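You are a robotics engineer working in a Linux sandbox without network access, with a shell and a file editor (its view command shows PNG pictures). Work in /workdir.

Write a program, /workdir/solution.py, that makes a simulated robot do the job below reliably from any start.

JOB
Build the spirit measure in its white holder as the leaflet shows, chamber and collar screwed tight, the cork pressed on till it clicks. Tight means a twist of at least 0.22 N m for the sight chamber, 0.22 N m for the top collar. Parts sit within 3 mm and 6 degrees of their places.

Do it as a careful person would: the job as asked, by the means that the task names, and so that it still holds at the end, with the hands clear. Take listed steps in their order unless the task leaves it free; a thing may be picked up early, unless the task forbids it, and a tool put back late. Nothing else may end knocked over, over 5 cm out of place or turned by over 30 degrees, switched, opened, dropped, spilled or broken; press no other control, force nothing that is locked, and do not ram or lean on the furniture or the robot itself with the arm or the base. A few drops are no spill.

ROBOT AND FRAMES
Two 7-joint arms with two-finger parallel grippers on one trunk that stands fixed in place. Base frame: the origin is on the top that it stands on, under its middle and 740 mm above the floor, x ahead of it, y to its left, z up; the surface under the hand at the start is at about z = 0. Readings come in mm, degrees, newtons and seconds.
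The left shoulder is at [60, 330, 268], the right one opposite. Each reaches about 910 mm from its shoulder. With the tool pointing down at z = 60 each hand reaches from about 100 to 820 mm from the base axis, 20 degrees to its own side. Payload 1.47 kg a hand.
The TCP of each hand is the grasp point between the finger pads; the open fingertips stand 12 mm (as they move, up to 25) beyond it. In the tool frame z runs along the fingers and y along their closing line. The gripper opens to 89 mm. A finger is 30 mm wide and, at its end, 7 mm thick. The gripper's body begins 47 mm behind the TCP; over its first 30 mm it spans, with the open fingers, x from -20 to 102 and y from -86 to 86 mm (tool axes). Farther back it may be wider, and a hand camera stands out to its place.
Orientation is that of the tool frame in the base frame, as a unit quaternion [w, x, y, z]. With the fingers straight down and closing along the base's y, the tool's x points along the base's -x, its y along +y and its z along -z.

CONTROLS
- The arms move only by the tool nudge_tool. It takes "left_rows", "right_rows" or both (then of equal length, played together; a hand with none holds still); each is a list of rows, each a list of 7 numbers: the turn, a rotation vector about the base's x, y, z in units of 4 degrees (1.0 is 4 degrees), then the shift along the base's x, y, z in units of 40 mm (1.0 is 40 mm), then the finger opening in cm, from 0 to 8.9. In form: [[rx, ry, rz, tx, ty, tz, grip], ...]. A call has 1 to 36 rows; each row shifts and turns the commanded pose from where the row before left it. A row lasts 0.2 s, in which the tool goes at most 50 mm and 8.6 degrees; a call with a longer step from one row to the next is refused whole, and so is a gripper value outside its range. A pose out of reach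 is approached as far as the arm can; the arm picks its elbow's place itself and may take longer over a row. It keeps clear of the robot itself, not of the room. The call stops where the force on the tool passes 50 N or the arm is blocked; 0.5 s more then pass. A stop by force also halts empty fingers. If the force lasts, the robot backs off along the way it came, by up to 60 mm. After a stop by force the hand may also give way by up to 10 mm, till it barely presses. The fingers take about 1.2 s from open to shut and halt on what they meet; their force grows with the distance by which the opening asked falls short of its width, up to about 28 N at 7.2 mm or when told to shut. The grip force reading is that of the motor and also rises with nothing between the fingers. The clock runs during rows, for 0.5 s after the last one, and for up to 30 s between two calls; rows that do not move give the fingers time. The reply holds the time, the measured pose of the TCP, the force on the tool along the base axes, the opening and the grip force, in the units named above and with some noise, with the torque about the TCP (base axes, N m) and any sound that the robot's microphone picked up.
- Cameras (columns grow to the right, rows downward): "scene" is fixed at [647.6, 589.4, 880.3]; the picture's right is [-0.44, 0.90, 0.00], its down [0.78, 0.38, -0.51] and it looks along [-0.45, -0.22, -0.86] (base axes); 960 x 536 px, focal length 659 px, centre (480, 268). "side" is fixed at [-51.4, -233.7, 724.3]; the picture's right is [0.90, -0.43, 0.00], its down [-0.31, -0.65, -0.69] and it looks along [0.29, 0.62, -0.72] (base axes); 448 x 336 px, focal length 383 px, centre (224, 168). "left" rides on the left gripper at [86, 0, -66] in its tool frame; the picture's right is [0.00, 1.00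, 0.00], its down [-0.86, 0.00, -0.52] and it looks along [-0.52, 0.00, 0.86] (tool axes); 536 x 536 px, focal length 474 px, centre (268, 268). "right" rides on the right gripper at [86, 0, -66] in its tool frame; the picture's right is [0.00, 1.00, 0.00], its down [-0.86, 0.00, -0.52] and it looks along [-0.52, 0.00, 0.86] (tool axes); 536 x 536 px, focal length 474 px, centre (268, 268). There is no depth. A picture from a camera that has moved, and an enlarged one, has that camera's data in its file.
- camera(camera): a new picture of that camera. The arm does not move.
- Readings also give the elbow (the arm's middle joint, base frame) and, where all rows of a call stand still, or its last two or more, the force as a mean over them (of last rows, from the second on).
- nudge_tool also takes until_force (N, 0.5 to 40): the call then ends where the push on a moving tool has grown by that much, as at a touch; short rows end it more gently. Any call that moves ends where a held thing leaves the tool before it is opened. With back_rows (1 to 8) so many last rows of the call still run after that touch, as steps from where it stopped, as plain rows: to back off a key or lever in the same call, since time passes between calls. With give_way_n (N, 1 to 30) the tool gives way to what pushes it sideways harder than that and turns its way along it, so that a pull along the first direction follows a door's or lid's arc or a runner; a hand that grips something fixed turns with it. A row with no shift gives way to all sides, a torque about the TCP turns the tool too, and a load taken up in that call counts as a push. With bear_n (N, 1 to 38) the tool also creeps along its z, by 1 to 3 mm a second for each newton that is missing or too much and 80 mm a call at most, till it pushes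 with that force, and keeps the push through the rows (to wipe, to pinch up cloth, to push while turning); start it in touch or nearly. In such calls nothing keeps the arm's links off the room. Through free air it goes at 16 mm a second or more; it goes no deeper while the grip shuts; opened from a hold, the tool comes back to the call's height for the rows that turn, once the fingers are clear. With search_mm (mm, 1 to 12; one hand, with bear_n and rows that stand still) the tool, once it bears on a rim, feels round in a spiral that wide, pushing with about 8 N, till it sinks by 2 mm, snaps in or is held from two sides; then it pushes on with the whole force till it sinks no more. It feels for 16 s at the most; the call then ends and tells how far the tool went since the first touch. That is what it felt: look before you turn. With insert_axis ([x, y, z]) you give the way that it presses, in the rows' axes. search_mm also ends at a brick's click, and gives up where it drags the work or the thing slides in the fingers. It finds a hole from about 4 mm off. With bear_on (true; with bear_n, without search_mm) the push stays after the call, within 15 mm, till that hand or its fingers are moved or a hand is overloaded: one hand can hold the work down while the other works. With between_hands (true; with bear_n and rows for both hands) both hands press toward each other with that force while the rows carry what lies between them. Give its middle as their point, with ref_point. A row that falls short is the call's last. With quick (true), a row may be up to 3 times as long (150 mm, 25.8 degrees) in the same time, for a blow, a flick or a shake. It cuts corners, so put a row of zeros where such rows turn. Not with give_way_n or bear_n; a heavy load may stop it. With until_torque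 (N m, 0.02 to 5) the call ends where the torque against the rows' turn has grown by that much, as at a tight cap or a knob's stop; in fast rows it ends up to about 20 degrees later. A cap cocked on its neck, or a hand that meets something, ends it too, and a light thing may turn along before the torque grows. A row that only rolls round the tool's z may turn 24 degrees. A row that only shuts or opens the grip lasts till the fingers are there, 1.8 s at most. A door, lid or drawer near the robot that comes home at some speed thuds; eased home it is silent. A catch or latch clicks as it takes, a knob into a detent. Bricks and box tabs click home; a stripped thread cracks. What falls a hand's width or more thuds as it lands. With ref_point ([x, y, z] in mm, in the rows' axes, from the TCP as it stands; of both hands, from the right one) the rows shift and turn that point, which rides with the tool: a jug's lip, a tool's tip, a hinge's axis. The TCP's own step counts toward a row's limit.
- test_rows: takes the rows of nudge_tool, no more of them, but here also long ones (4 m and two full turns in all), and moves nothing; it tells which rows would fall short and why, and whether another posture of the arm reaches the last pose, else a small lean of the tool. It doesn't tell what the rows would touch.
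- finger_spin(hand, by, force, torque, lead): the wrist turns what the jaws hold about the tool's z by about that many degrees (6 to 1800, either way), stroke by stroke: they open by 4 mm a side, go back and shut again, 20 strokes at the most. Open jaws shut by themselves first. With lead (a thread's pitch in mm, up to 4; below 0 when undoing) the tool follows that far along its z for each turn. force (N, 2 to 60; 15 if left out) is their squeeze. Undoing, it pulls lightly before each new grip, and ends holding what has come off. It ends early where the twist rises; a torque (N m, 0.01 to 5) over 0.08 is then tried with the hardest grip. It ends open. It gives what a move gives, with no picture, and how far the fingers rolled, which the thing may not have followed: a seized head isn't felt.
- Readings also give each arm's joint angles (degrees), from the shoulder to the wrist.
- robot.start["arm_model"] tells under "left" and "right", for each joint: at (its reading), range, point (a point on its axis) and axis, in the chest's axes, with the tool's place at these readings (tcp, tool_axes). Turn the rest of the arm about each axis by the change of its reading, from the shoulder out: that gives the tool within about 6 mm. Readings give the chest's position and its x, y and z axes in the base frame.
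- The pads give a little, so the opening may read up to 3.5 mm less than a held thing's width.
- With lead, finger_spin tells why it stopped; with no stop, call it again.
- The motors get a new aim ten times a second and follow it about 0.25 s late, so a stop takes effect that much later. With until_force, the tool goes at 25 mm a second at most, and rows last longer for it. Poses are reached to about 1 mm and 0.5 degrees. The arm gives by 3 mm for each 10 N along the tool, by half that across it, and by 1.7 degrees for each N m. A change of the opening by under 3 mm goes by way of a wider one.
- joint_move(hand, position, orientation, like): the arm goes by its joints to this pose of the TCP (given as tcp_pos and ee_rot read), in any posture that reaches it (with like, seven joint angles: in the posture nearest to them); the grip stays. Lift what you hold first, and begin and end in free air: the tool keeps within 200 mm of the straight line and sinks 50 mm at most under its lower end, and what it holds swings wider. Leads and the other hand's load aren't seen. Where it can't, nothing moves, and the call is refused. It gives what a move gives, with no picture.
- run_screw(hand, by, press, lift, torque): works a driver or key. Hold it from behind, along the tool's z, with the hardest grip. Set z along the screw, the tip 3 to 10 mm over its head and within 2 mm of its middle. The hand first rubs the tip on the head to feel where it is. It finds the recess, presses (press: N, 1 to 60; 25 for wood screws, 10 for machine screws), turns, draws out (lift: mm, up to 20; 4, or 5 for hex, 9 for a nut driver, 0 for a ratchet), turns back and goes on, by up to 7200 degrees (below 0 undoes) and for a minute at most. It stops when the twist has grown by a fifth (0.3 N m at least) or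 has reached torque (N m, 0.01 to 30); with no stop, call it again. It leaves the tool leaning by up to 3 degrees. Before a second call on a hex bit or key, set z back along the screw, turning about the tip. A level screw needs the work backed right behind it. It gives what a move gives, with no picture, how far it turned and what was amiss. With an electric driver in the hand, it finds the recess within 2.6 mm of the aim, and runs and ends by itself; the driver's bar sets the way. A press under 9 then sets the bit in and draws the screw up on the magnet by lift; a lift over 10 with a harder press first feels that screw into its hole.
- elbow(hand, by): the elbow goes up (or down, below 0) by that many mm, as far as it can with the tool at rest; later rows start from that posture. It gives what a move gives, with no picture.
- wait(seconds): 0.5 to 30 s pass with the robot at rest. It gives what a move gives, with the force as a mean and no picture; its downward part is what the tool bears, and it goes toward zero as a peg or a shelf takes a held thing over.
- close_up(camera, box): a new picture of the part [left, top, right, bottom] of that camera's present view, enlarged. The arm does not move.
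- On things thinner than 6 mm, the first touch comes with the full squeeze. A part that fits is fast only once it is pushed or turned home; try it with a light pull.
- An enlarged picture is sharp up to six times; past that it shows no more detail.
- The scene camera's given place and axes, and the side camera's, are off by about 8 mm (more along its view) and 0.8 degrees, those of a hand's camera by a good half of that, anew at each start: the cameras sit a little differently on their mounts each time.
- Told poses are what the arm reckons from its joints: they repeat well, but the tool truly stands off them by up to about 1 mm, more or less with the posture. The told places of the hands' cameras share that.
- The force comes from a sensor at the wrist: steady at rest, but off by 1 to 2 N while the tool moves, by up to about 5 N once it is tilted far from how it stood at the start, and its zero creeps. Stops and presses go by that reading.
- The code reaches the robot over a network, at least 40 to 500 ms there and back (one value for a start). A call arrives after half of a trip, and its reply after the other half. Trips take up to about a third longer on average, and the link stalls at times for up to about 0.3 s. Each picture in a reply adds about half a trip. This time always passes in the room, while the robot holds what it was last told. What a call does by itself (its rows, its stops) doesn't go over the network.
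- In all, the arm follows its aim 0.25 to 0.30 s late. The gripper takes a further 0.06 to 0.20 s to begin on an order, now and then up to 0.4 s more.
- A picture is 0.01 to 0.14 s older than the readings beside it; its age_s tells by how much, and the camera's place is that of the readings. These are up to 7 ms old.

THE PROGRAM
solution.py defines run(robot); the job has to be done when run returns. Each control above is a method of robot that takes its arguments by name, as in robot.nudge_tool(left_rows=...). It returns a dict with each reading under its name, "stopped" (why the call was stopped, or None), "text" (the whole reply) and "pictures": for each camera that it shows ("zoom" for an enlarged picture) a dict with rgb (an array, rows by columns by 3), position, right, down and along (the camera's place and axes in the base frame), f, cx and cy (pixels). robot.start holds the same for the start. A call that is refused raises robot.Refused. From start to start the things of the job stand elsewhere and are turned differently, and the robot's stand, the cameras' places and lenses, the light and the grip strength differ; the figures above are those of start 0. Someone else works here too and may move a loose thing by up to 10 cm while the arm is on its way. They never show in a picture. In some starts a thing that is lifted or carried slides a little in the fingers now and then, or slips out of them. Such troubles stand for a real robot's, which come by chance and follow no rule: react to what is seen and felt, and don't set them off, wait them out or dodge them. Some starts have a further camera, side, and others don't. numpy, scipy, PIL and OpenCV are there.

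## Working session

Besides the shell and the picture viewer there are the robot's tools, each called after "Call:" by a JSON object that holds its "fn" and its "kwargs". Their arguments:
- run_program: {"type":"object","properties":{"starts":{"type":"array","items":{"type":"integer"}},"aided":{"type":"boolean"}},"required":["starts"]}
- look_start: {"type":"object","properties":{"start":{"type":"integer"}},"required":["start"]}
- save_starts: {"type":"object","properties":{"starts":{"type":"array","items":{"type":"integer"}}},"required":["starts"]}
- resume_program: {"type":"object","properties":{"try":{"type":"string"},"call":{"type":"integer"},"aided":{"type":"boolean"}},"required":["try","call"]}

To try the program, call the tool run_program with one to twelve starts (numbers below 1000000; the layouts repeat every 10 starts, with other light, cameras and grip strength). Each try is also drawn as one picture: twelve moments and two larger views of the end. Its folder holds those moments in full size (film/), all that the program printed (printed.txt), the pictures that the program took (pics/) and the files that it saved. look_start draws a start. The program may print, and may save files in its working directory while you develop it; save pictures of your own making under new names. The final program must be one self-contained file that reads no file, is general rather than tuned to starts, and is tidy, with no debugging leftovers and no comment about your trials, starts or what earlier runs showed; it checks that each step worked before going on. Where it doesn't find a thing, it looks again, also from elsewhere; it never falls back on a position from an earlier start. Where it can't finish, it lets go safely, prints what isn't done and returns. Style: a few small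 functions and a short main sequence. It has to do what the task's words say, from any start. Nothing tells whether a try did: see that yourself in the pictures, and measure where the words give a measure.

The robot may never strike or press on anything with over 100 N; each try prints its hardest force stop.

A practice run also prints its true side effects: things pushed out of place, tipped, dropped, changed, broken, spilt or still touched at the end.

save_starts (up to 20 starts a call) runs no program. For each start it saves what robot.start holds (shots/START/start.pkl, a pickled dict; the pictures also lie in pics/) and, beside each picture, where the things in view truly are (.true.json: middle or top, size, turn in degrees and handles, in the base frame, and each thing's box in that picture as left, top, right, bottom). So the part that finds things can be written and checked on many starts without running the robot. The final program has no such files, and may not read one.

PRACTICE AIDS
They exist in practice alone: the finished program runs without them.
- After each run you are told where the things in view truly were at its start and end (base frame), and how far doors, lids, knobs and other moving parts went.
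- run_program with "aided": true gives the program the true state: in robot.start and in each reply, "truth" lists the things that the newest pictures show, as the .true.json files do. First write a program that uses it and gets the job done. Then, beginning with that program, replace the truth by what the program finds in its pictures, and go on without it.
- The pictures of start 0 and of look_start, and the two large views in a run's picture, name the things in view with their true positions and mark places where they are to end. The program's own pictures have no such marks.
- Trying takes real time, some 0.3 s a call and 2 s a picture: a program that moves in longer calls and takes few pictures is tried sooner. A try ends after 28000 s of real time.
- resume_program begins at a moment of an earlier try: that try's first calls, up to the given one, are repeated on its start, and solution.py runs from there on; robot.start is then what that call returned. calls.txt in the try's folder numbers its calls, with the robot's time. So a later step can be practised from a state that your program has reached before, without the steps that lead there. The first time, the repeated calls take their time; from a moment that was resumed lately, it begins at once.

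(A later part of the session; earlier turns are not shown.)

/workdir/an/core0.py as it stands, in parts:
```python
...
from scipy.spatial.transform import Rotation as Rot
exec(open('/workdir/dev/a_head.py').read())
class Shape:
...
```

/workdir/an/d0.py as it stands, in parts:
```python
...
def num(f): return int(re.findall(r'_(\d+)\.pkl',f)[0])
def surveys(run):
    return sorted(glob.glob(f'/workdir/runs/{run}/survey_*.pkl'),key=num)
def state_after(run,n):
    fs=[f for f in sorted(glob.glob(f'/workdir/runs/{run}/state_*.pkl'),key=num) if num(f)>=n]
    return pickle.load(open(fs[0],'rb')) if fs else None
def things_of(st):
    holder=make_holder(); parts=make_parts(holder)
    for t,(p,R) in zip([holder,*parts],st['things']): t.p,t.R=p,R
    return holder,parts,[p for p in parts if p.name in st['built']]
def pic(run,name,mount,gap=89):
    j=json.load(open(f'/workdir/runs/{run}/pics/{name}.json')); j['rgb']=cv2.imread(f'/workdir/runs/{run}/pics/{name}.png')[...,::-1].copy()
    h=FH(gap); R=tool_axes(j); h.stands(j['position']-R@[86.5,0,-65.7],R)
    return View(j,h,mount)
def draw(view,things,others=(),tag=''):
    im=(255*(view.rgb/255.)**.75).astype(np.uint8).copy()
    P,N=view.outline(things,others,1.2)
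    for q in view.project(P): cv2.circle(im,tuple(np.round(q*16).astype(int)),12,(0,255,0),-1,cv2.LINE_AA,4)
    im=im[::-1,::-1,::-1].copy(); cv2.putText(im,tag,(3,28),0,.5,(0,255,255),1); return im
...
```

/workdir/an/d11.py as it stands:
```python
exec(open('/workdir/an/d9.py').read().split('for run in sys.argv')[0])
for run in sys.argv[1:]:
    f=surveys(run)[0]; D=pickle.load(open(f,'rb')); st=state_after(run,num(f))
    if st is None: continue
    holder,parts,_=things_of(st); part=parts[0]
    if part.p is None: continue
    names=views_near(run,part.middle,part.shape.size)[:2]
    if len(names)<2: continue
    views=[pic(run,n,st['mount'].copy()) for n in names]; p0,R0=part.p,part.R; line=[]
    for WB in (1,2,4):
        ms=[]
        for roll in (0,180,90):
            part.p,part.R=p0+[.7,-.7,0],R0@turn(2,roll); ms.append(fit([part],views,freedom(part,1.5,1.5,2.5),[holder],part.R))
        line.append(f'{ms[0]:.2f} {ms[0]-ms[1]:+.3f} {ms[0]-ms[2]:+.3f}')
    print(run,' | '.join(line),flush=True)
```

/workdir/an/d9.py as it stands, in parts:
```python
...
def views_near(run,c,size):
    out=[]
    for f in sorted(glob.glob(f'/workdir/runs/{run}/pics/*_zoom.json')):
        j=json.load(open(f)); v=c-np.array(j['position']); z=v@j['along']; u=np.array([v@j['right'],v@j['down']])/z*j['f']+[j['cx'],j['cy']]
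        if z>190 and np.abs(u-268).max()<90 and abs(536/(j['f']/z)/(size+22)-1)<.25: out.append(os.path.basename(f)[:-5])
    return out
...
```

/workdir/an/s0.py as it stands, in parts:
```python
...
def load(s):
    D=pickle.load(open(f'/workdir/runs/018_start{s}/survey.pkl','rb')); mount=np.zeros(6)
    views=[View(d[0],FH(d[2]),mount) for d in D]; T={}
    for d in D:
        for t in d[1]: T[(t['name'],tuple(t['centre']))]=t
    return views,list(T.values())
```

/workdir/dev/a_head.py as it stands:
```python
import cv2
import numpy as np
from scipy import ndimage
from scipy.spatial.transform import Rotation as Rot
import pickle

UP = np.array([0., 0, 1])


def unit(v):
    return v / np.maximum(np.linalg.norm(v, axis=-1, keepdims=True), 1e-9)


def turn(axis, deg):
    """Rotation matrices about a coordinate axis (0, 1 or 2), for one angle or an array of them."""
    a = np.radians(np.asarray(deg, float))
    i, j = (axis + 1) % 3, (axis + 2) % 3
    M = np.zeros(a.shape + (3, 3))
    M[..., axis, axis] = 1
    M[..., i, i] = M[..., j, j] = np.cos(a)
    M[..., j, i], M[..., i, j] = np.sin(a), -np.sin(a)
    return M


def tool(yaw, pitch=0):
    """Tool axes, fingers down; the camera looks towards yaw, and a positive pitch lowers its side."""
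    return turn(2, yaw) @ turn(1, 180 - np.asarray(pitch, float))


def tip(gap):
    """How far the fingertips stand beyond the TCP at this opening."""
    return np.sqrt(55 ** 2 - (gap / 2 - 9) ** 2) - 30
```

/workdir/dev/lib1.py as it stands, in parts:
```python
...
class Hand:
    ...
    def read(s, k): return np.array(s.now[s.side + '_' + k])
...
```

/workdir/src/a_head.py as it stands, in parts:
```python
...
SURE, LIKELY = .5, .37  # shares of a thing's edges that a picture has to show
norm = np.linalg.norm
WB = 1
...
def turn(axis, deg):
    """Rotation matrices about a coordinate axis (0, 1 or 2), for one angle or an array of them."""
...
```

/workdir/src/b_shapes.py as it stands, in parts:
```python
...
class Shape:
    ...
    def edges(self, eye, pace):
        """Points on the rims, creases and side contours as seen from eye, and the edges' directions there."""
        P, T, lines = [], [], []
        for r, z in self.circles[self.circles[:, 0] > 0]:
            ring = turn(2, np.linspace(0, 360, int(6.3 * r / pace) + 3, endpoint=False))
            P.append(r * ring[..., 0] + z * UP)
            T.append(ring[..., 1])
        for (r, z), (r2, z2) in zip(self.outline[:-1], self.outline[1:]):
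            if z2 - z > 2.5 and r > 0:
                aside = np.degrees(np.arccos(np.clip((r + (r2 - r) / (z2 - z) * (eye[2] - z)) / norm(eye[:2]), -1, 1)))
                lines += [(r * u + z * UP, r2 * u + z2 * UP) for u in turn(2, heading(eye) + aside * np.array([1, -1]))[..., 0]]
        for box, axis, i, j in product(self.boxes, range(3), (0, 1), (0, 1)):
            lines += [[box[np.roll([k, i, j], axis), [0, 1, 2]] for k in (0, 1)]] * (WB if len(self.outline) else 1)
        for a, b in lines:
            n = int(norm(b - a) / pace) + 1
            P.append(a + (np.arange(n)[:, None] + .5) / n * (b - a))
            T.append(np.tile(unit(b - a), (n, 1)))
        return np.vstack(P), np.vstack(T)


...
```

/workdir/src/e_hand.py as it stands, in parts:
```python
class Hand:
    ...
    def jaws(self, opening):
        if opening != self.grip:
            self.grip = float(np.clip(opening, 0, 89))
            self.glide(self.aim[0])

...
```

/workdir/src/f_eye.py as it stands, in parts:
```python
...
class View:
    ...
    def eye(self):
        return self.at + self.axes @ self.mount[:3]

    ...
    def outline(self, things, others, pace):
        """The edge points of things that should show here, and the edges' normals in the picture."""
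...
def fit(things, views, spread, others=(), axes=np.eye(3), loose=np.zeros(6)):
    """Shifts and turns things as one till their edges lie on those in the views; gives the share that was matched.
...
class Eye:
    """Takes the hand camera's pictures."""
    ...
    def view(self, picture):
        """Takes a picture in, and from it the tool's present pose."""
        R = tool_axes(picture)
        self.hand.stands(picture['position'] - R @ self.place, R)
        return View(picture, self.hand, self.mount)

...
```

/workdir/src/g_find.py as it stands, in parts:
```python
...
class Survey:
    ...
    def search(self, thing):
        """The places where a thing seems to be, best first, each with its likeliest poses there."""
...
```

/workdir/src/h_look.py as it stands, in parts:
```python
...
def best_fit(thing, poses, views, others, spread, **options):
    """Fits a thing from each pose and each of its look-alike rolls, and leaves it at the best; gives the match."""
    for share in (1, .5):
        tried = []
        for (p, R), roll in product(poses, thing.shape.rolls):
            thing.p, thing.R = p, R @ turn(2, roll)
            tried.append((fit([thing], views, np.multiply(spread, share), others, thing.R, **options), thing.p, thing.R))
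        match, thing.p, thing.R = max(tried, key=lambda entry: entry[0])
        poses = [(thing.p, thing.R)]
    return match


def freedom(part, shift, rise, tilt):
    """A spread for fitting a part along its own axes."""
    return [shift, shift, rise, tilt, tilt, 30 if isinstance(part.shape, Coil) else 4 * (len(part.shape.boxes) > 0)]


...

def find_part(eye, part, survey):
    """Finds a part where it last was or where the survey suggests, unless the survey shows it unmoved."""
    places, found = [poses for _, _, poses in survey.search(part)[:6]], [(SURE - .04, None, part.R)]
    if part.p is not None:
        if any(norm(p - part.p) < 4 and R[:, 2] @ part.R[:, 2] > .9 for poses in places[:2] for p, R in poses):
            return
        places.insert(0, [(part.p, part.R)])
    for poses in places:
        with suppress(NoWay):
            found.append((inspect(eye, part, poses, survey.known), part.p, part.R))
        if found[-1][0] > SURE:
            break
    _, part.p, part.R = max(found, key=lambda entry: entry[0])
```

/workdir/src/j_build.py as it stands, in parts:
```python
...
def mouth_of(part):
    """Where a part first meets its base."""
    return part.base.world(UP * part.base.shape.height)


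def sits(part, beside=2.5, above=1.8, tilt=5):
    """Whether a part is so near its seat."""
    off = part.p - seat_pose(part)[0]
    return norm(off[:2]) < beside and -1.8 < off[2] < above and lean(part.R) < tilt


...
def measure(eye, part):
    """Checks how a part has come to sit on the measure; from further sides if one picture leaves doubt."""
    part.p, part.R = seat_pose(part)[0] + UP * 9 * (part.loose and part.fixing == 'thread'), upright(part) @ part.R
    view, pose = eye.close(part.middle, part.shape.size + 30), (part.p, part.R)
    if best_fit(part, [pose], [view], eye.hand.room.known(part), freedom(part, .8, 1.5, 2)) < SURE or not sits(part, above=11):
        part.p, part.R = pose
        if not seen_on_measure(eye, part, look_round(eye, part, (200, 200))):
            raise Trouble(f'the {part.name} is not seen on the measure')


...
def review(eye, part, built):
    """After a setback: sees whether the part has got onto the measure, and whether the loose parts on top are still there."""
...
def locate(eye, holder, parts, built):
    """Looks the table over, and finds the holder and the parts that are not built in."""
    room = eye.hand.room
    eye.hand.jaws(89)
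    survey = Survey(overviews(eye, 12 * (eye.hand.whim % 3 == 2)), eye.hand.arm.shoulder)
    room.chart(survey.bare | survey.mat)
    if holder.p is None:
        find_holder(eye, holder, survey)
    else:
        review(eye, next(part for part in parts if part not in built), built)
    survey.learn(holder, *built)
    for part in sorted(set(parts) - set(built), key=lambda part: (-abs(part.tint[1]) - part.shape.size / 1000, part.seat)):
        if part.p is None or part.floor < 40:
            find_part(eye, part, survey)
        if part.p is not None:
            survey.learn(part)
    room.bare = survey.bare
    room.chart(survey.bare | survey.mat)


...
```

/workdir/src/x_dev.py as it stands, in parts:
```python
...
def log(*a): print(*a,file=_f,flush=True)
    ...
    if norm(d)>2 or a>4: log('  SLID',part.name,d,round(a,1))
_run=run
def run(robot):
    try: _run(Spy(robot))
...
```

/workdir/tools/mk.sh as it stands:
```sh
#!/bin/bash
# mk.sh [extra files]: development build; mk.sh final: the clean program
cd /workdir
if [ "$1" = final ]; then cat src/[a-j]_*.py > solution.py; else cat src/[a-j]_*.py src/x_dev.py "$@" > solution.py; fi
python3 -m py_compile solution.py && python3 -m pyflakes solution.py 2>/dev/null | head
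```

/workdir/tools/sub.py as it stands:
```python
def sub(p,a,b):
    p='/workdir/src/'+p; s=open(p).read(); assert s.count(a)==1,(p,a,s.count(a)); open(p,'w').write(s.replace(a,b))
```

```bash
cd /workdir && cat > an/d12.py <<'EOF'
exec(open('/workdir/an/d9.py').read().split('for run in sys.argv')[0])
ims=[]
for run in sys.argv[1:]:
    f=surveys(run)[0]; st=state_after(run,num(f)); holder,parts,_=things_of(st); part=parts[0]
    views=[pic(run,n,st['mount'].copy()) for n in views_near(run,part.middle,part.shape.size)[:2]]; p0,R0=part.p,part.R; row=[]
    for roll in (0,180):
        part.p,part.R=p0,R0@turn(2,roll); row+=[cv2.resize(draw(v,[part],[holder]),None,fx=.75,fy=.75) for v in views]
    ims.append(np.hstack(row))
cv2.imwrite('/tmp/m.png',np.vstack(ims))
EOF
OMP_NUM_THREADS=1 python3 an/d12.py 032_start108 031_start101
```

```text
(no output)
```

View /tmp/m.png

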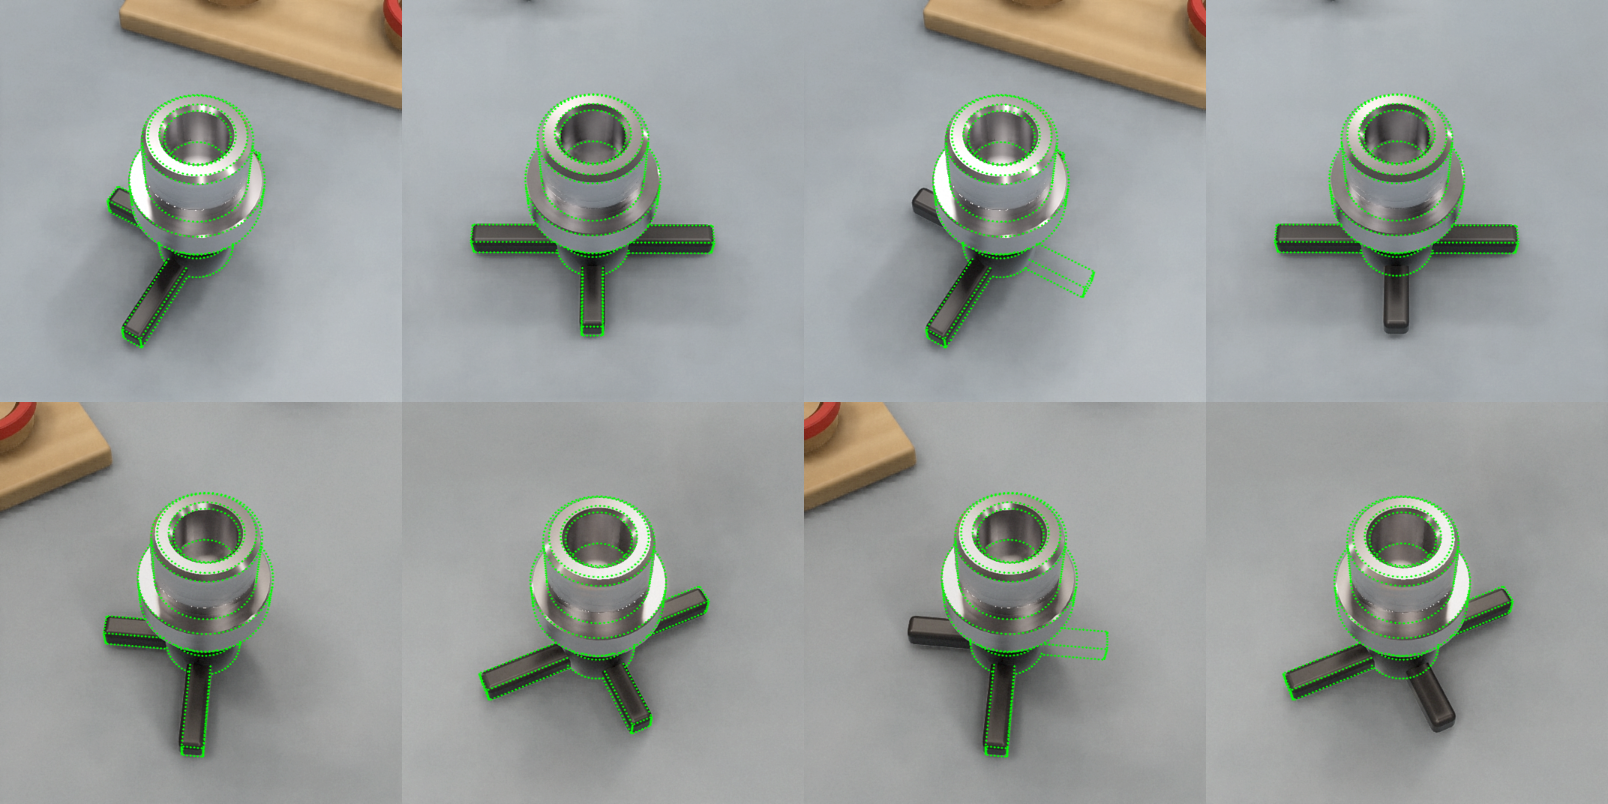

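```bash
cd /workdir && sed -i 's/ms.append(fit(\[part\],views,freedom(part,1.5,1.5,2.5),\[holder\],part.R))/m=fit([part],views,freedom(part,1.5,1.5,2.5),[holder],part.R); ms.append((m-.35)*sum(len(v.outline([part],[holder],1)[0]) for v in views))/; s/line.append(f.*$/line.append(f"{ms[0]:.0f} {ms[1]\/ms[0]:.2f} {ms[2]\/ms[0]:.2f}")/; s/for WB in (1,2,4)/for WB in (1,2,3)/' an/d11.py && OMP_NUM_THREADS=1 python3 an/d11.py $(ls runs | grep -E '^03[0-2]')
```

```text
030_start3 453 0.91 0.81 | 554 0.80 0.67 | 671 0.72 0.57
030_start4 662 0.84 0.72 | 858 0.78 0.58 | 1068 0.72 0.49
030_start5 494 0.85 0.76 | 609 0.77 0.63 | 722 0.71 0.55
030_start6 423 0.84 0.71 | 529 0.73 0.47 | 645 0.66 0.37
030_start7 563 0.91 0.69 | 721 0.88 0.53 | 886 0.85 0.42
030_start8 521 0.92 0.70 | 660 0.90 0.53 | 796 0.88 0.42
030_start9 482 0.93 0.83 | 596 0.85 0.69 | 717 0.78 0.59
031_start100 599 0.87 0.73 | 781 0.79 0.57 | 952 0.74 0.46
031_start101 503 0.90 0.71 | 650 0.86 0.56 | 800 0.83 0.45
031_start102 479 0.86 0.74 | 587 0.75 0.54 | 697 0.68 0.41
031_start103 477 0.89 0.86 | 586 0.79 0.73 | 710 0.71 0.63
031_start106 373 0.87 0.67 | 508 0.77 0.50 | 647 0.72 0.39
031_start107 550 0.91 0.67 | 715 0.87 0.50 | 881 0.83 0.40
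032_start104 540 0.87 0.77 | 723 0.80 0.62 | 912 0.74 0.52
032_start105 479 0.89 0.75 | 599 0.83 0.60 | 745 0.76 0.49
032_start108 452 0.93 0.71 | 554 0.95 0.53 | 682 0.93 0.44
032_start109 501 0.93 0.82 | 613 0.83 0.68 | 738 0.76 0.57
032_start113 446 0.85 0.76 | 563 0.75 0.62 | 685 0.68 0.53
```

```bash
cd /workdir && python3 - <<'EOF'
exec(open('tools/sub.py').read())
sub('b_shapes.py',"""] * (WB if len(self.outline) else 1)
""","""] * (2 if len(self.outline) else 1)
""")
sub('a_head.py',"WB = 1\n","")
sub('h_look.py','''"""Fits a thing from each pose and each of its look-alike rolls, and leaves it at the best; gives the match."""''','''"""Fits a thing from each pose and look-alike roll, and leaves it where most edges speak for it; gives the match."""''')
sub('h_look.py','''            tried.append((fit([thing], views, np.multiply(spread, share), others, thing.R, **options), thing.p, thing.R))
        match, thing.p, thing.R = max(tried, key=lambda entry: entry[0])
''','''            match = fit([thing], views, np.multiply(spread, share), others, thing.R, **options)
            shown = sum(len(view.outline([thing], others, 1)[0]) for view in views)
            tried.append((max(match - LIKELY, 0) * shown + match, match, thing.p, thing.R))
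        _, match, thing.p, thing.R = max(tried, key=lambda entry: entry[0])
''')
EOF
cat > an/lean.py <<'EOF'
import re,sys,glob,collections
D=collections.defaultdict(list)
for f in sorted(glob.glob('runs/%s/log.txt'%sys.argv[1])):
    for l in open(f,errors='ignore'):
        m=re.search(r'FIT measure\S* (.*?) v\d+ m=(\S+).* lean=(\S+).*ERR=\[([^\]]*)\] tilt=(\S+)',l)
        if m: D[m[1]].append(f"{float(m[3]):.1f}/{m[5]}")
for k,v in D.items(): print(k,' '.join(v))
EOF
python3 an/lean.py '03[12]*'
```

```text
valve body 0.6/0 0.2/0 0.1/0 0.1/0 0.3/0 0.1/0 3.7/0 0.3/0 0.2/0 0.2/0 0.2/0 0.3/0
spring 0.8/0 0.3/0 0.1/0 0.8/0 0.3/0 0.0/0 0.1/0 0.3/180 1.8/0 0.3/0 0.2/0
plunger 0.3/0 0.2/0 0.5/0 0.3/0 0.8/0 0.1/0 0.6/0 0.2/0 0.6/0 0.2/0 0.3/0
lower seal 4.1/24 0.4/0 0.4/0 0.8/0 0.4/0 1.0/0 0.4/0 7.4/24 0.4/0 0.8/0 0.4/0 0.2/0 0.5/0
sight chamber 0.3/0 0.2/0 0.1/0 0.1/0 0.2/0 0.1/0 0.3/0 0.4/0 0.3/0 0.3/0 0.2/0 0.2/0 0.1/0 0.2/0 0.0/0 0.1/0 0.1/0 0.1/0 0.1/0 0.1/0 0.1/0 0.2/0
upper seal 0.3/0 0.3/0 0.7/0 0.4/0 0.5/0 0.3/0 0.3/0 0.1/0 0.5/0 0.6/0 0.5/0
top collar 0.1/0 0.5/0 0.4/0 0.5/0 0.4/0 0.4/0 0.4/0 0.5/0 0.5/0 0.4/0 0.2/0 0.4/0 0.5/0 0.6/0 0.2/0 0.4/0 0.3/0 0.4/0 0.4/0 0.5/0 0.3/0 0.3/0
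size ring 0.4/0 0.2/0 0.4/0 0.7/0 0.4/0 6.2/0 0.5/0 0.7/0 0.5/0 0.5/0 0.5/0
cork 0.1/0 0.1/0 0.2/0 0.8/0 1.3/0 0.2/0 0.3/0 0.5/0 0.2/0 0.3/0 0.6/0
```

```bash
cd /workdir && python3 - <<'EOF'
exec(open('tools/sub.py').read())
sub('j_build.py',"or not sits(part, above=11):","or not sits(part, 2.5, 11, 2):")
sub('h_look.py','''def find_part(eye, part, survey):
    """Finds a part where it last was or where the survey suggests, unless the survey shows it unmoved."""''','''def find_part(eye, part, survey, trusted):
    """Finds a part where it last was or where the survey suggests, unless it is trusted and the survey shows it unmoved."""''')
sub('h_look.py',"        if any(norm(p - part.p) < 4","        if trusted and any(norm(p - part.p) < 4")
sub('j_build.py','''    room = eye.hand.room
    eye.hand.jaws(89)''','''    room, due = eye.hand.room, next(part for part in parts if part not in built)
    eye.hand.jaws(89)''')
sub('j_build.py',"review(eye, next(part for part in parts if part not in built), built)","review(eye, due, built)")
sub('j_build.py',"find_part(eye, part, survey)","find_part(eye, part, survey, part is not due)")
sub('x_dev.py',"_run=run\n",'''_vw=Eye.view
def _view(s,pic):
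    p=s.hand.p; v=_vw(s,pic); d=(s.hand.p-p)@s.hand.R
    if norm(d)>.45: log('  JUMP',d)
    return v
Eye.view=_view
_lw=lower
def lower(hand,z,force=4):
    part=hand.held; a=part.p-mouth_of(part); _lw(hand,z,force)
    if norm(a[:2])<9: log('  LOWER',part.name,a[:2],(part.p-mouth_of(part))[:2],round(part.p[2]-part.seat,1))
_run=run
''')
EOF
tools/mk.sh && cat > an/d13.py <<'EOF'
exec(open('/workdir/an/d9.py').read().split('for run in sys.argv')[0])
run='032_start104'
for call,c in((219,[150,184,20.]),(451,[374,12,20.])):
    st=pickle.load(open(f'runs/{run}/state_{call}.pkl','rb')); holder,parts,_=things_of(st); part=parts[0]
    names=views_near(run,part.middle,part.shape.size)[-2:]; views=[pic(run,n,st['mount'].copy()) for n in names]
    m=best_fit(part,[(part.p+[1,1,0],part.R)],views,[holder],freedom(part,3,3,5)); print(names,m,part.floor,part.R[:,0])
EOF
OMP_NUM_THREADS=1 python3 an/d13.py
```

```text
['252_zoom', '255_zoom'] 0.5990091173212171 -19.950632112307797 [ 0.22 -0.21 -0.95]
['491_zoom', '494_zoom'] 0.635136346676647 -1.5246725450320522 [-0.17  0.19  0.97]
```

Call:
{"fn": "run_program", "kwargs": {"starts": [104,114,110,111,112,115], "aided": true}}

```text
start 104: the program ran to its end; ended at 965 s after 470 calls; force stops 0; side effects: none; picture: runs/035_start104/film.png
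truly, at the start (base frame, mm): valve body middle [94.0, 223.0, 30.0], turned 82.0 degrees; valve spring middle [225.0, 561.0, 13.0], turned -162.0 degrees; plunger middle [364.0, 549.0, 25.0], turned -43.0 degrees; chamber seal middle [306.0, 497.0, 21.0], turned 8.0 degrees; chamber seal middle [318.0, 418.0, 21.0], turned 8.0 degrees; size ring middle [425.0, 280.0, 6.0], turned 66.0 degrees; sight chamber middle [368.0, 191.0, 34.0], turned 141.0 degrees; top collar middle [249.0, 122.0, 27.0], turned 150.0 degrees; bottle cork middle [208.0, 301.0, 13.0], turned -6.0 degrees; drying board middle [352.0, 463.0, 16.0], turned -82.0 degrees; divider middle [380.0, 645.0, 34.0], turned 180.0 degrees; measure leaflet middle [593.0, 321.0, 133.0], turned -91.0 degrees; shaker mat middle [255.0, -65.0, 3.0], turned -90.0 degrees; divider rest middle [380.0, 645.0, 10.0], turned 180.0 degrees; shaker leaflet middle [559.0, -280.0, 133.0], turned -90.0 degrees; straw cup middle [513.0, 650.0, 35.0], turned 0.0 degrees
truly, at the end (base frame, mm): valve body middle [312.0, 301.0, 36.0], turned -90.0 degrees; valve spring middle [305.0, 301.0, 65.0], turned 131.0 degrees; plunger middle [305.0, 301.0, 83.0], turned -79.0 degrees; chamber seal middle [305.0, 301.0, 105.0], turned 59.0 degrees; chamber seal middle [306.0, 300.0, 49.0], turned -25.0 degrees; size ring middle [306.0, 301.0, 134.0], turned 100.0 degrees; sight chamber middle [306.0, 301.0, 86.0], turned 144.0 degrees; top collar middle [306.0, 301.0, 135.0], turned 167.0 degrees; bottle cork middle [306.0, 301.0, 153.0], turned 23.0 degrees; grip block middle [335.0, -480.0, 61.0], turned -90.0 degrees; measure leaflet middle [593.0, 321.0, 133.0], turned -91.0 degrees; drying board middle [352.0, 463.0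, 16.0], turned -82.0 degrees; mixing ball middle [335.0, -558.0, 26.0], turned 0.0 degrees; shaker tray middle [285.0, -480.0, 7.0], turned -90.0 degrees; neck seal middle [335.0, -402.0, 9.0], turned 0.0 degrees; small shaker middle [250.0, -253.0, 68.0], turned -90.0 degrees
Setback: the upper seal is not seen in the fingers
t=965 real=1166 calls=470

start 114: the program ran to its end; ended at 678 s after 347 calls; force stops 0; side effects: none; picture: runs/035_start114/film.png
truly, at the start (base frame, mm): valve body middle [94.0, 223.0, 30.0], turned 82.0 degrees; valve spring middle [225.0, 561.0, 13.0], turned -162.0 degrees; plunger middle [364.0, 549.0, 25.0], turned -43.0 degrees; chamber seal middle [306.0, 497.0, 21.0], turned 8.0 degrees; chamber seal middle [318.0, 418.0, 21.0], turned 8.0 degrees; size ring middle [425.0, 280.0, 6.0], turned 66.0 degrees; sight chamber middle [368.0, 191.0, 34.0], turned 141.0 degrees; top collar middle [249.0, 122.0, 27.0], turned 150.0 degrees; bottle cork middle [208.0, 301.0, 13.0], turned -6.0 degrees; divider middle [380.0, 645.0, 34.0], turned 180.0 degrees; divider rest middle [380.0, 645.0, 10.0], turned 180.0 degrees; drying board middle [352.0, 463.0, 16.0], turned -82.0 degrees; straw cup middle [513.0, 650.0, 35.0], turned 0.0 degrees; shaker mat middle [255.0, -65.0, 3.0], turned -90.0 degrees; measure leaflet middle [593.0, 321.0, 133.0], turned -91.0 degrees; shaker leaflet middle [559.0, -280.0, 133.0], turned -90.0 degrees
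truly, at the end (base frame, mm): valve body middle [312.0, 300.0, 36.0], turned -89.0 degrees; valve spring middle [305.0, 300.0, 65.0], turned 137.0 degrees; plunger middle [305.0, 301.0, 83.0], turned -86.0 degrees; chamber seal middle [305.0, 300.0, 105.0], turned -10.0 degrees; chamber seal middle [305.0, 301.0, 49.0], turned -47.0 degrees; size ring middle [305.0, 300.0, 134.0], turned 66.0 degrees; sight chamber middle [305.0, 300.0, 86.0], turned 145.0 degrees; top collar middle [305.0, 300.0, 135.0], turned 176.0 degrees; bottle cork middle [305.0, 300.0, 153.0], turned 53.0 degrees; measure leaflet middle [593.0, 321.0, 133.0], turned -91.0 degrees; grip block middle [335.0, -480.0, 61.0], turned -90.0 degrees; drying board middle [352.0, 463.0, 16.0], turned -82.0 degrees; mixing ball middle [335.0, -558.0, 26.0], turned 0.0 degrees; shaker tray middle [285.0, -480.0, 7.0], turned -90.0 degrees; neck seal middle [335.0, -402.0, 9.0], turned 0.0 degrees; small shaker middle [250.0, -253.0, 68.0], turned -90.0 degrees
t=678 real=740 calls=347

start 110: the program ran to its end; ended at 1199 s after 668 calls; force stops 0; side effects: none; picture: runs/035_start110/film.png
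truly, at the start (base frame, mm): valve body middle [121.0, 202.0, 30.0], turned -70.0 degrees; valve spring middle [196.0, 595.0, 13.0], turned -118.0 degrees; plunger middle [147.0, 558.0, 25.0], turned 119.0 degrees; chamber seal middle [318.0, 580.0, 21.0], turned -3.0 degrees; chamber seal middle [314.0, 500.0, 21.0], turned -3.0 degrees; size ring middle [389.0, 370.0, 6.0], turned -146.0 degrees; sight chamber middle [221.0, 296.0, 34.0], turned -58.0 degrees; top collar middle [97.0, 79.0, 27.0], turned 56.0 degrees; bottle cork middle [216.0, 356.0, 13.0], turned -73.0 degrees; shaker mat middle [255.0, -15.0, 3.0], turned -90.0 degrees; linen organiser middle [152.0, 860.0, 18.0], turned -180.0 degrees; small shaker middle [250.0, -203.0, 68.0], turned -90.0 degrees; shaker leaflet middle [559.0, -230.0, 133.0], turned -90.0 degrees; measure leaflet middle [611.0, 313.0, 133.0], turned -89.0 degrees; divider middle [380.0, 695.0, 34.0], turned 180.0 degrees
truly, at the end (base frame, mm): valve body middle [311.0, 350.0, 36.0], turned -89.0 degrees; chamber seal middle [304.0, 349.0, 49.0], turned 82.0 degrees; chamber seal middle [304.0, 350.0, 105.0], turned -34.0 degrees; size ring middle [304.0, 349.0, 134.0], turned -161.0 degrees; sight chamber middle [305.0, 350.0, 86.0], turned -24.0 degrees; top collar middle [305.0, 350.0, 135.0], turned 23.0 degrees; bottle cork middle [305.0, 350.0, 153.0], turned -148.0 degrees; drying board middle [357.0, 538.0, 16.0], turned -94.0 degrees; measure leaflet middle [611.0, 313.0, 133.0], turned -89.0 degrees; grip block middle [335.0, -430.0, 61.0], turned -90.0 degrees; mixing ball middle [335.0, -508.0, 26.0], turned 0.0 degrees; shaker tray middle [285.0, -430.0, 7.0], turned -90.0 degrees; neck seal middle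 [335.0, -352.0, 9.0], turned 0.0 degrees; divider middle [380.0, 695.0, 34.0], turned 180.0 degrees; divider rest middle [380.0, 695.0, 10.0], turned 180.0 degrees
Setback: the lower seal is not seen on the measure
Setback: the lower seal is not seen in the fingers
Setback: the upper seal is not seen in the fingers
Setback: the upper seal was not found
Setback: the upper seal was not found
t=1198 real=1343 calls=668

start 111: the program ran to its end; ended at 953 s after 449 calls; force stops 0; side effects: none; picture: runs/035_start111/film.png
truly, at the start (base frame, mm): valve body middle [99.0, 578.0, 30.0], turned -36.0 degrees; valve spring middle [357.0, 609.0, 13.0], turned -84.0 degrees; plunger middle [362.0, 548.0, 25.0], turned 141.0 degrees; chamber seal middle [214.0, 677.0, 21.0], turned 0.0 degrees; chamber seal middle [214.0, 597.0, 21.0], turned 0.0 degrees; size ring middle [192.0, 466.0, 6.0], turned 9.0 degrees; sight chamber middle [308.0, 305.0, 34.0], turned -45.0 degrees; top collar middle [228.0, 280.0, 27.0], turned 27.0 degrees; bottle cork middle [336.0, 214.0, 13.0], turned -36.0 degrees; shaker leaflet middle [559.0, -130.0, 133.0], turned -90.0 degrees; small shaker middle [250.0, -103.0, 68.0], turned -90.0 degrees; shaker mat middle [255.0, 85.0, 3.0], turned -90.0 degrees; drying board middle [254.0, 637.0, 16.0], turned -90.0 degrees; linen organiser middle [152.0, 960.0, 18.0], turned -180.0 degrees; neck seal middle [335.0, -252.0, 9.0], turned 0.0 degrees; divider middle [380.0, 795.0, 34.0], turned 180.0 degrees
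truly, at the end (base frame, mm): valve body middle [311.0, 450.0, 36.0], turned -89.0 degrees; plunger middle [306.0, 450.0, 83.0], turned 172.0 degrees; chamber seal middle [305.0, 451.0, 49.0], turned -47.0 degrees; chamber seal middle [305.0, 450.0, 105.0], turned -48.0 degrees; size ring middle [304.0, 450.0, 134.0], turned 38.0 degrees; sight chamber middle [305.0, 450.0, 86.0], turned -23.0 degrees; top collar middle [305.0, 450.0, 135.0], turned 42.0 degrees; bottle cork middle [305.0, 450.0, 153.0], turned -6.0 degrees; measure leaflet middle [522.0, 441.0, 133.0], turned -94.0 degrees; drying board middle [254.0, 637.0, 16.0], turned -90.0 degrees; grip block middle [335.0, -330.0, 61.0], turned -90.0 degrees; mixing ball middle [335.0, -408.0, 26.0], turned 0.0 degrees; shaker tray middle [285.0, -330.0, 7.0], turned -90.0 degrees; divider middle [380.0, 795.0, 34.0], turned 180.0 degrees
Setback: the spring is not in the fingers
t=953 real=1061 calls=449

start 112: the program ran to its end; ended at 1091 s after 480 calls; force stops 0; side effects: none; picture: runs/035_start112/film.png
truly, at the start (base frame, mm): valve body middle [369.0, 421.0, 30.0], turned 53.0 degrees; valve spring middle [417.0, 565.0, 13.0], turned 12.0 degrees; plunger middle [209.0, 464.0, 25.0], turned 100.0 degrees; chamber seal middle [235.0, 632.0, 21.0], turned -1.0 degrees; chamber seal middle [234.0, 552.0, 21.0], turned -1.0 degrees; size ring middle [151.0, 455.0, 6.0], turned 135.0 degrees; sight chamber middle [395.0, 173.0, 34.0], turned 94.0 degrees; top collar middle [252.0, 317.0, 27.0], turned 144.0 degrees; bottle cork middle [232.0, 257.0, 13.0], turned -166.0 degrees; shaker mat middle [255.0, 35.0, 3.0], turned -90.0 degrees; small shaker middle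 [250.0, -153.0, 68.0], turned -90.0 degrees; shaker leaflet middle [559.0, -180.0, 133.0], turned -90.0 degrees; linen organiser middle [152.0, 910.0, 18.0], turned -180.0 degrees; drying board middle [274.0, 591.0, 16.0], turned -91.0 degrees; measure leaflet middle [572.0, 340.0, 133.0], turned -87.0 degrees; divider middle [380.0, 745.0, 34.0], turned 180.0 degrees
truly, at the end (base frame, mm): valve body middle [311.0, 401.0, 36.0], turned -91.0 degrees; valve spring middle [304.0, 401.0, 65.0], turned 45.0 degrees; plunger middle [303.0, 401.0, 83.0], turned 131.0 degrees; chamber seal middle [304.0, 401.0, 49.0], turned -47.0 degrees; chamber seal middle [305.0, 401.0, 105.0], turned 24.0 degrees; size ring middle [305.0, 402.0, 134.0], turned -177.0 degrees; sight chamber middle [305.0, 401.0, 86.0], turned 130.0 degrees; top collar middle [305.0, 401.0, 135.0], turned 176.0 degrees; bottle cork middle [305.0, 401.0, 153.0], turned -121.0 degrees; drying board middle [274.0, 591.0, 16.0], turned -91.0 degrees; measure leaflet middle [572.0, 340.0, 133.0], turned -87.0 degrees; grip block middle [335.0, -380.0, 61.0], turned -90.0 degrees; mixing ball middle [335.0, -458.0, 26.0], turned 0.0 degrees; divider middle [380.0, 745.0, 34.0], turned 180.0 degrees; shaker tray middle [285.0, -380.0, 7.0], turned -90.0 degrees; divider rest middle [380.0, 745.0, 10.0], turned 180.0 degrees
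Setback: the valve body does not go onto the holder
Setback: the lower seal is not seen on the measure
t=1091 real=1189 calls=480

start 115: the program ran to its end; ended at 730 s after 315 calls; force stops 0; side effects: none; picture: runs/035_start115/film.png
truly, at the start (base frame, mm): valve body middle [137.0, 519.0, 30.0], turned -98.0 degrees; valve spring middle [363.0, 798.0, 13.0], turned 42.0 degrees; plunger middle [356.0, 554.0, 25.0], turned -173.0 degrees; chamber seal middle [182.0, 737.0, 21.0], turned 1.0 degrees; chamber seal middle [183.0, 658.0, 21.0], turned 1.0 degrees; size ring middle [55.0, 780.0, 6.0], turned 16.0 degrees; sight chamber middle [341.0, 468.0, 34.0], turned -158.0 degrees; top collar middle [17.0, 547.0, 27.0], turned -166.0 degrees; bottle cork middle [344.0, 303.0, 13.0], turned -99.0 degrees; shaker leaflet middle [509.0, -30.0, 133.0], turned -90.0 degrees; small shaker middle [200.0, -3.0, 68.0], turned -90.0 degrees; drying board middle [222.0, 698.0, 16.0], turned -89.0 degrees; grip block middle [285.0, -230.0, 61.0], turned -90.0 degrees; shaker mat middle [205.0, 185.0, 3.0], turned -90.0 degrees; divider middle [330.0, 895.0, 34.0], turned 180.0 degrees
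truly, at the end (base frame, mm): valve body middle [262.0, 550.0, 36.0], turned -89.0 degrees; valve spring middle [256.0, 550.0, 65.0], turned 26.0 degrees; plunger middle [257.0, 551.0, 83.0], turned -156.0 degrees; chamber seal middle [256.0, 550.0, 49.0], turned -15.0 degrees; chamber seal middle [256.0, 549.0, 105.0], turned 1.0 degrees; size ring middle [256.0, 550.0, 134.0], turned -28.0 degrees; sight chamber middle [255.0, 550.0, 86.0], turned -137.0 degrees; top collar middle [255.0, 550.0, 135.0], turned 142.0 degrees; bottle cork middle [255.0, 550.0, 153.0], turned -40.0 degrees; drying board middle [222.0, 698.0, 16.0], turned -89.0 degrees; measure leaflet middle [510.0, 439.0, 133.0], turned -84.0 degrees; mixing ball middle [285.0, -308.0, 26.0], turned 0.0 degrees; divider middle [330.0, 895.0, 34.0], turned 180.0 degrees; grip block middle [285.0, -230.0, 61.0], turned -90.0 degrees
t=730 real=744 calls=315
```

```bash
cd /workdir && for d in runs/035_*; do echo "== $d"; grep -aE "JUMP" $d/log.txt | wc -l; grep -aE "JUMP" $d/log.txt | head -4 | tr '\n' ' '; echo; grep -aE "LOWER" $d/log.txt | sed 's/  LOWER //' | tr '\n' ';' | tr -s ' '; echo; grep -aE "SLID|TROUBLE in (pick|put|screw|press)|^PRESS|^LOCATE|^SET_DOWN|left the tool|MOUNT" $d/log.txt | cut -c1-120; done
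```

```text
== runs/035_start104
131
  JUMP [-0.6 -1.1 -0.3]   JUMP [-0.4  0.1 -0.4]   JUMP [-0.5  0.3 -0.2]   JUMP [0.  0.9 0.2] 
valve body [0.8 0.4] [ 0.1 -0.6] 1.0;spring [-0.2 0.3] [0.2 0.2] 0.5;plunger [-0.7 0.4] [-0.2 -0. ] 1.0;sight chamber [ 0.7 -0.9] [ 0.5 -0.6] 12.9;sight chamber [-0.6 -0. ] [-0.7 -0.3] 8.8;top collar [0.1 0.9] [0.4 0.5] 9.4;size ring [0.3 0.7] [0.2 0. ] 0.5;cork [-0.1 -0. ] [ 0.2 -0.2] 1.0;
LOCATE holder call 2 t=4 real=3
  MOUNT [-225.  382.  674.   15.  -17.  -32.]
  SLID lower seal [ 1.6 -0.5 -0.1] 5.1
  SLID lower seal [ 0.6 -0.3  1. ] 7.7
  SLID lower seal [ 1.6 -0.7 -5. ] 8.7
PRESS lower seal call 186 t=346 real=379
  SLID sight chamber [-0.4 -1.1 -2.1] 0.6
  SLID upper seal [ 1.8 -1.3 -4. ] 2.8
  SLID upper seal [ 1.6 -0.8 -4.6] 8.9
  SLID upper seal [ 1.6 -1.2 -3. ] 0.9
  SLID upper seal [ 3.  -1.  -4.7] 3.6
  SLID upper seal [ 0.9 -0.5 -3.2] 7.2
    #294 611s nudge  p=[304.9 302.4 147.2] lean=28 yaw=177 gap=44.0 g=1.4 F=[-0.1  0.6 -0.1]  stopped in row 5 (left han
  TROUBLE in pick: the upper seal is not seen in the fingers
LOCATE holder call 298 t=614 real=677
  SLID upper seal [ 1.4 -0.1  1.7] 2.2
  SLID upper seal [ 1.  -1.4 -4.2] 2.2
  SLID upper seal [-1.8 -0.1 -4. ] 1.7
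  SLID upper seal [0.6 0.4 2. ] 2.0
  SLID upper seal [-0.6 -1.  -0.2] 5.1
== runs/035_start110
185
  JUMP [-0.7  1.2  0.7]   JUMP [-0.1  0.8  0.3]   JUMP [-0.5 -0.1 -0.1]   JUMP [-0.9  0.4  0.3] 
valve body [ 0.1 -0.6] [ 0.5 -0.2] -0.1;spring [-0.3 -0.1] [0.3 0.2] 0.4;plunger [-0.4 -0. ] [ 0.2 -0. ] 0.1;sight chamber [ 0.1 -0.5] [-0.3 -0.1] 9.3;top collar [0.1 0.4] [0.4 0.4] 9.5;size ring [0.3 0.7] [0.8 0.6] -0.1;cork [ 0.4 -0.2] [1.2 0.4] 0.0;
LOCATE holder call 2 t=4 real=3
  MOUNT [362. 149. 634.  -4. -32.   8.]
  SLID lower seal [-1.6  1.2 -0.3] 4.2
  SLID lower seal [-1.6  1.1 -1. ] 12.9
LOCATE holder call 194 t=329 real=357
  SLID lower seal [-1.   0.4  5.8] 2.0
  TROUBLE in put_on: the lower seal is not seen in the fingers
LOCATE holder call 245 t=408 real=425
  SLID lower seal [-1.5 -0.  -0.2] 6.5
  SLID lower seal [-0.8  0.2 -0.2] 13.9
  SLID lower seal [-0.4  1.  -1.9] 9.2
  SLID lower seal [-2.3  1.3 -1.9] 7.6
PRESS lower seal call 338 t=555 real=586
  TROUBLE in put_on: the upper seal is not seen in the fingers
LOCATE holder call 396 t=717 real=794
LOCATE holder call 457 t=822 real=919
LOCATE holder call 522 t=922 real=1033
  SLID upper seal [ 0.1 -0.1 -1. ] 6.2
== runs/035_start111
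109
  JUMP [-0.6  0.1 -0.3]   JUMP [ 1.1 -0.1  0.4]   JUMP [0.3 0.  0.4]   JUMP [ 0.6 -0.6 -0.2] 
valve body [ 0.3 -0. ] [0.5 0.1] -0.1;spring [-0.4 0.3] [0.4 0.6] 0.4;plunger [-0.4 -0.3] [0.2 0.4] -0.4;sight chamber [0.1 0.9] [-0.2 -0.1] 10.7;top collar [ 0.2 -0.5] [ 0.5 -0.7] 9.3;size ring [ 0. -0.1] [ 0.2 -0.1] 0.2;cork [0.4 0.1] [ 0.3 -0.2] -0.1;
LOCATE holder call 2 t=5 real=3
  MOUNT [  6.  77. 561. -43. -23.  27.]
    #179 340s nudge  p=[356.3 609.2 125.5] lean=0 yaw=-0 gap=10.8 g=0.1 F=[-0.4  0.2 -0.4]  stopped in row 5 (left hand)
  TROUBLE in pick: the spring is not in the fingers
LOCATE holder call 182 t=342 real=336
  SLID lower seal [-1.8 -1.2  2.7] 11.6
  SLID upper seal [-1.1 -1.   0.7] 9.8
== runs/035_start112
123
  JUMP [-1.  -1.  -1.5]   JUMP [-0.8 -0.3 -0.7]   JUMP [ 0.6 -0.2  0.3]   JUMP [ 0.1 -0.6 -0.3] 
valve body [ 0.3 -0.3] [-0.1 -0.9] 9.8;valve body [-0.5 -0.3] [-0.4 -0.2] 13.0;valve body [-0.3 0.4] [0.2 0.5] 14.2;valve body [-0.1 0.4] [ 0.5 -0.4] 12.8;valve body [-0.9 0.4] [ 0.2 -0.3] 0.6;spring [-0.1 -0.1] [-0. 0.3] 0.2;plunger [ 0.5 -0.4] [0.5 0.2] 0.2;sight chamber [0. 0.1] [ 1. -0.2] 10.2;top collar [ 0.5 -0.4] [ 0.2 -0.7] 9.4;size ring [ 0.6 -0.1] [ 0.7 -0.2] 0.4;cork [-0.2 -0.2] [ 0.8 -0.5] 0.5;
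LOCATE holder call 2 t=6 real=3
  MOUNT [ 444.  409. -774.  -25.   38.  -21.]
  TROUBLE in put_on: the valve body does not go onto the holder
SET_DOWN  call 119 t=278 real=305
LOCATE holder call 129 t=293 real=316
  SLID lower seal [ 1.1 -1.  -0.3] 9.2
  SLID lower seal [ 1.2 -1.  -4.5] 12.2
LOCATE holder call 280 t=586 real=570
PRESS lower seal call 311 t=637 real=633
  SLID upper seal [ 1.7 -0.5 -1.6] 1.1
  SLID upper seal [ 2.3 -1.1  2.8] 5.3
  SLID size ring [ 1.7 -1.2  0.2] 2.1
== runs/035_start114
84
  JUMP [-0.1 -1.  -0.2]   JUMP [ 0.  -0.2 -0.5]   JUMP [-0.   0.4 -0.6]   JUMP [ 0.4  0.5 -0. ] 
valve body [-0.5 -0.4] [-0.3 -0.7] 0.4;spring [0.5 0.1] [ 0.6 -0. ] 0.5;plunger [0.3 0. ] [0.4 0.1] 0.0;sight chamber [-0.4 0.4] [ 0.2 -0.2] 9.8;top collar [-0.1 0.6] [ 0.4 -0.2] 9.8;size ring [-0.3 -0.2] [0.5 0.1] 0.7;cork [-0.1 0.1] [-0.1 -0.6] 1.2;
LOCATE holder call 3 t=6 real=3
  MOUNT [  201.   200. -1142.     3.    28.   -27.]
  SLID lower seal [ 1.6  0.  -0.4] 11.0
  SLID lower seal [ 1.4  0.1 -0.2] 15.5
  SLID lower seal [ 3.6  0.1 -5.5] 18.8
  SLID lower seal [1.1 0.5 2.6] 2.4
  SLID lower seal [ 1.3 -0.5 -0.5] 4.7
  SLID lower seal [ 0.9  0.1 -0.4] 6.3
  SLID upper seal [-0.7 -1.3  1.6] 8.2
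  SLID upper seal [ 0.7 -1.2 -0.7] 10.3
  SLID upper seal [ 0.7 -1.1  0.1] 7.4
== runs/035_start115
75
  JUMP [ 0.1 -0.3 -0.5]   JUMP [ 0.6  0.5 -0.1]   JUMP [-0.5  0.3 -0.1]   JUMP [ 0.4 -0.2 -1.1] 
valve body [0.1 0.7] [ 0.1 -0. ] 0.3;spring [0.1 1.1] [0.1 0.9] 0.2;plunger [-0.2 0.7] [0.3 0.9] -0.5;sight chamber [-0.3 0.4] [-0.1 -0. ] 9.1;top collar [-0.4 -0. ] [-0.5 0.5] 9.8;size ring [-0. -0.1] [-0. 0.9] 0.3;cork [ 0.6 -0.4] [0.1 0.6] 0.2;
LOCATE holder call 2 t=6 real=3
  MOUNT [-218. -362. -265.    9.  -20.   18.]
  SLID upper seal [1.4 0.4 1.5] 0.2
  SLID upper seal [ 1.1  0.2 -0.1] 5.8
```

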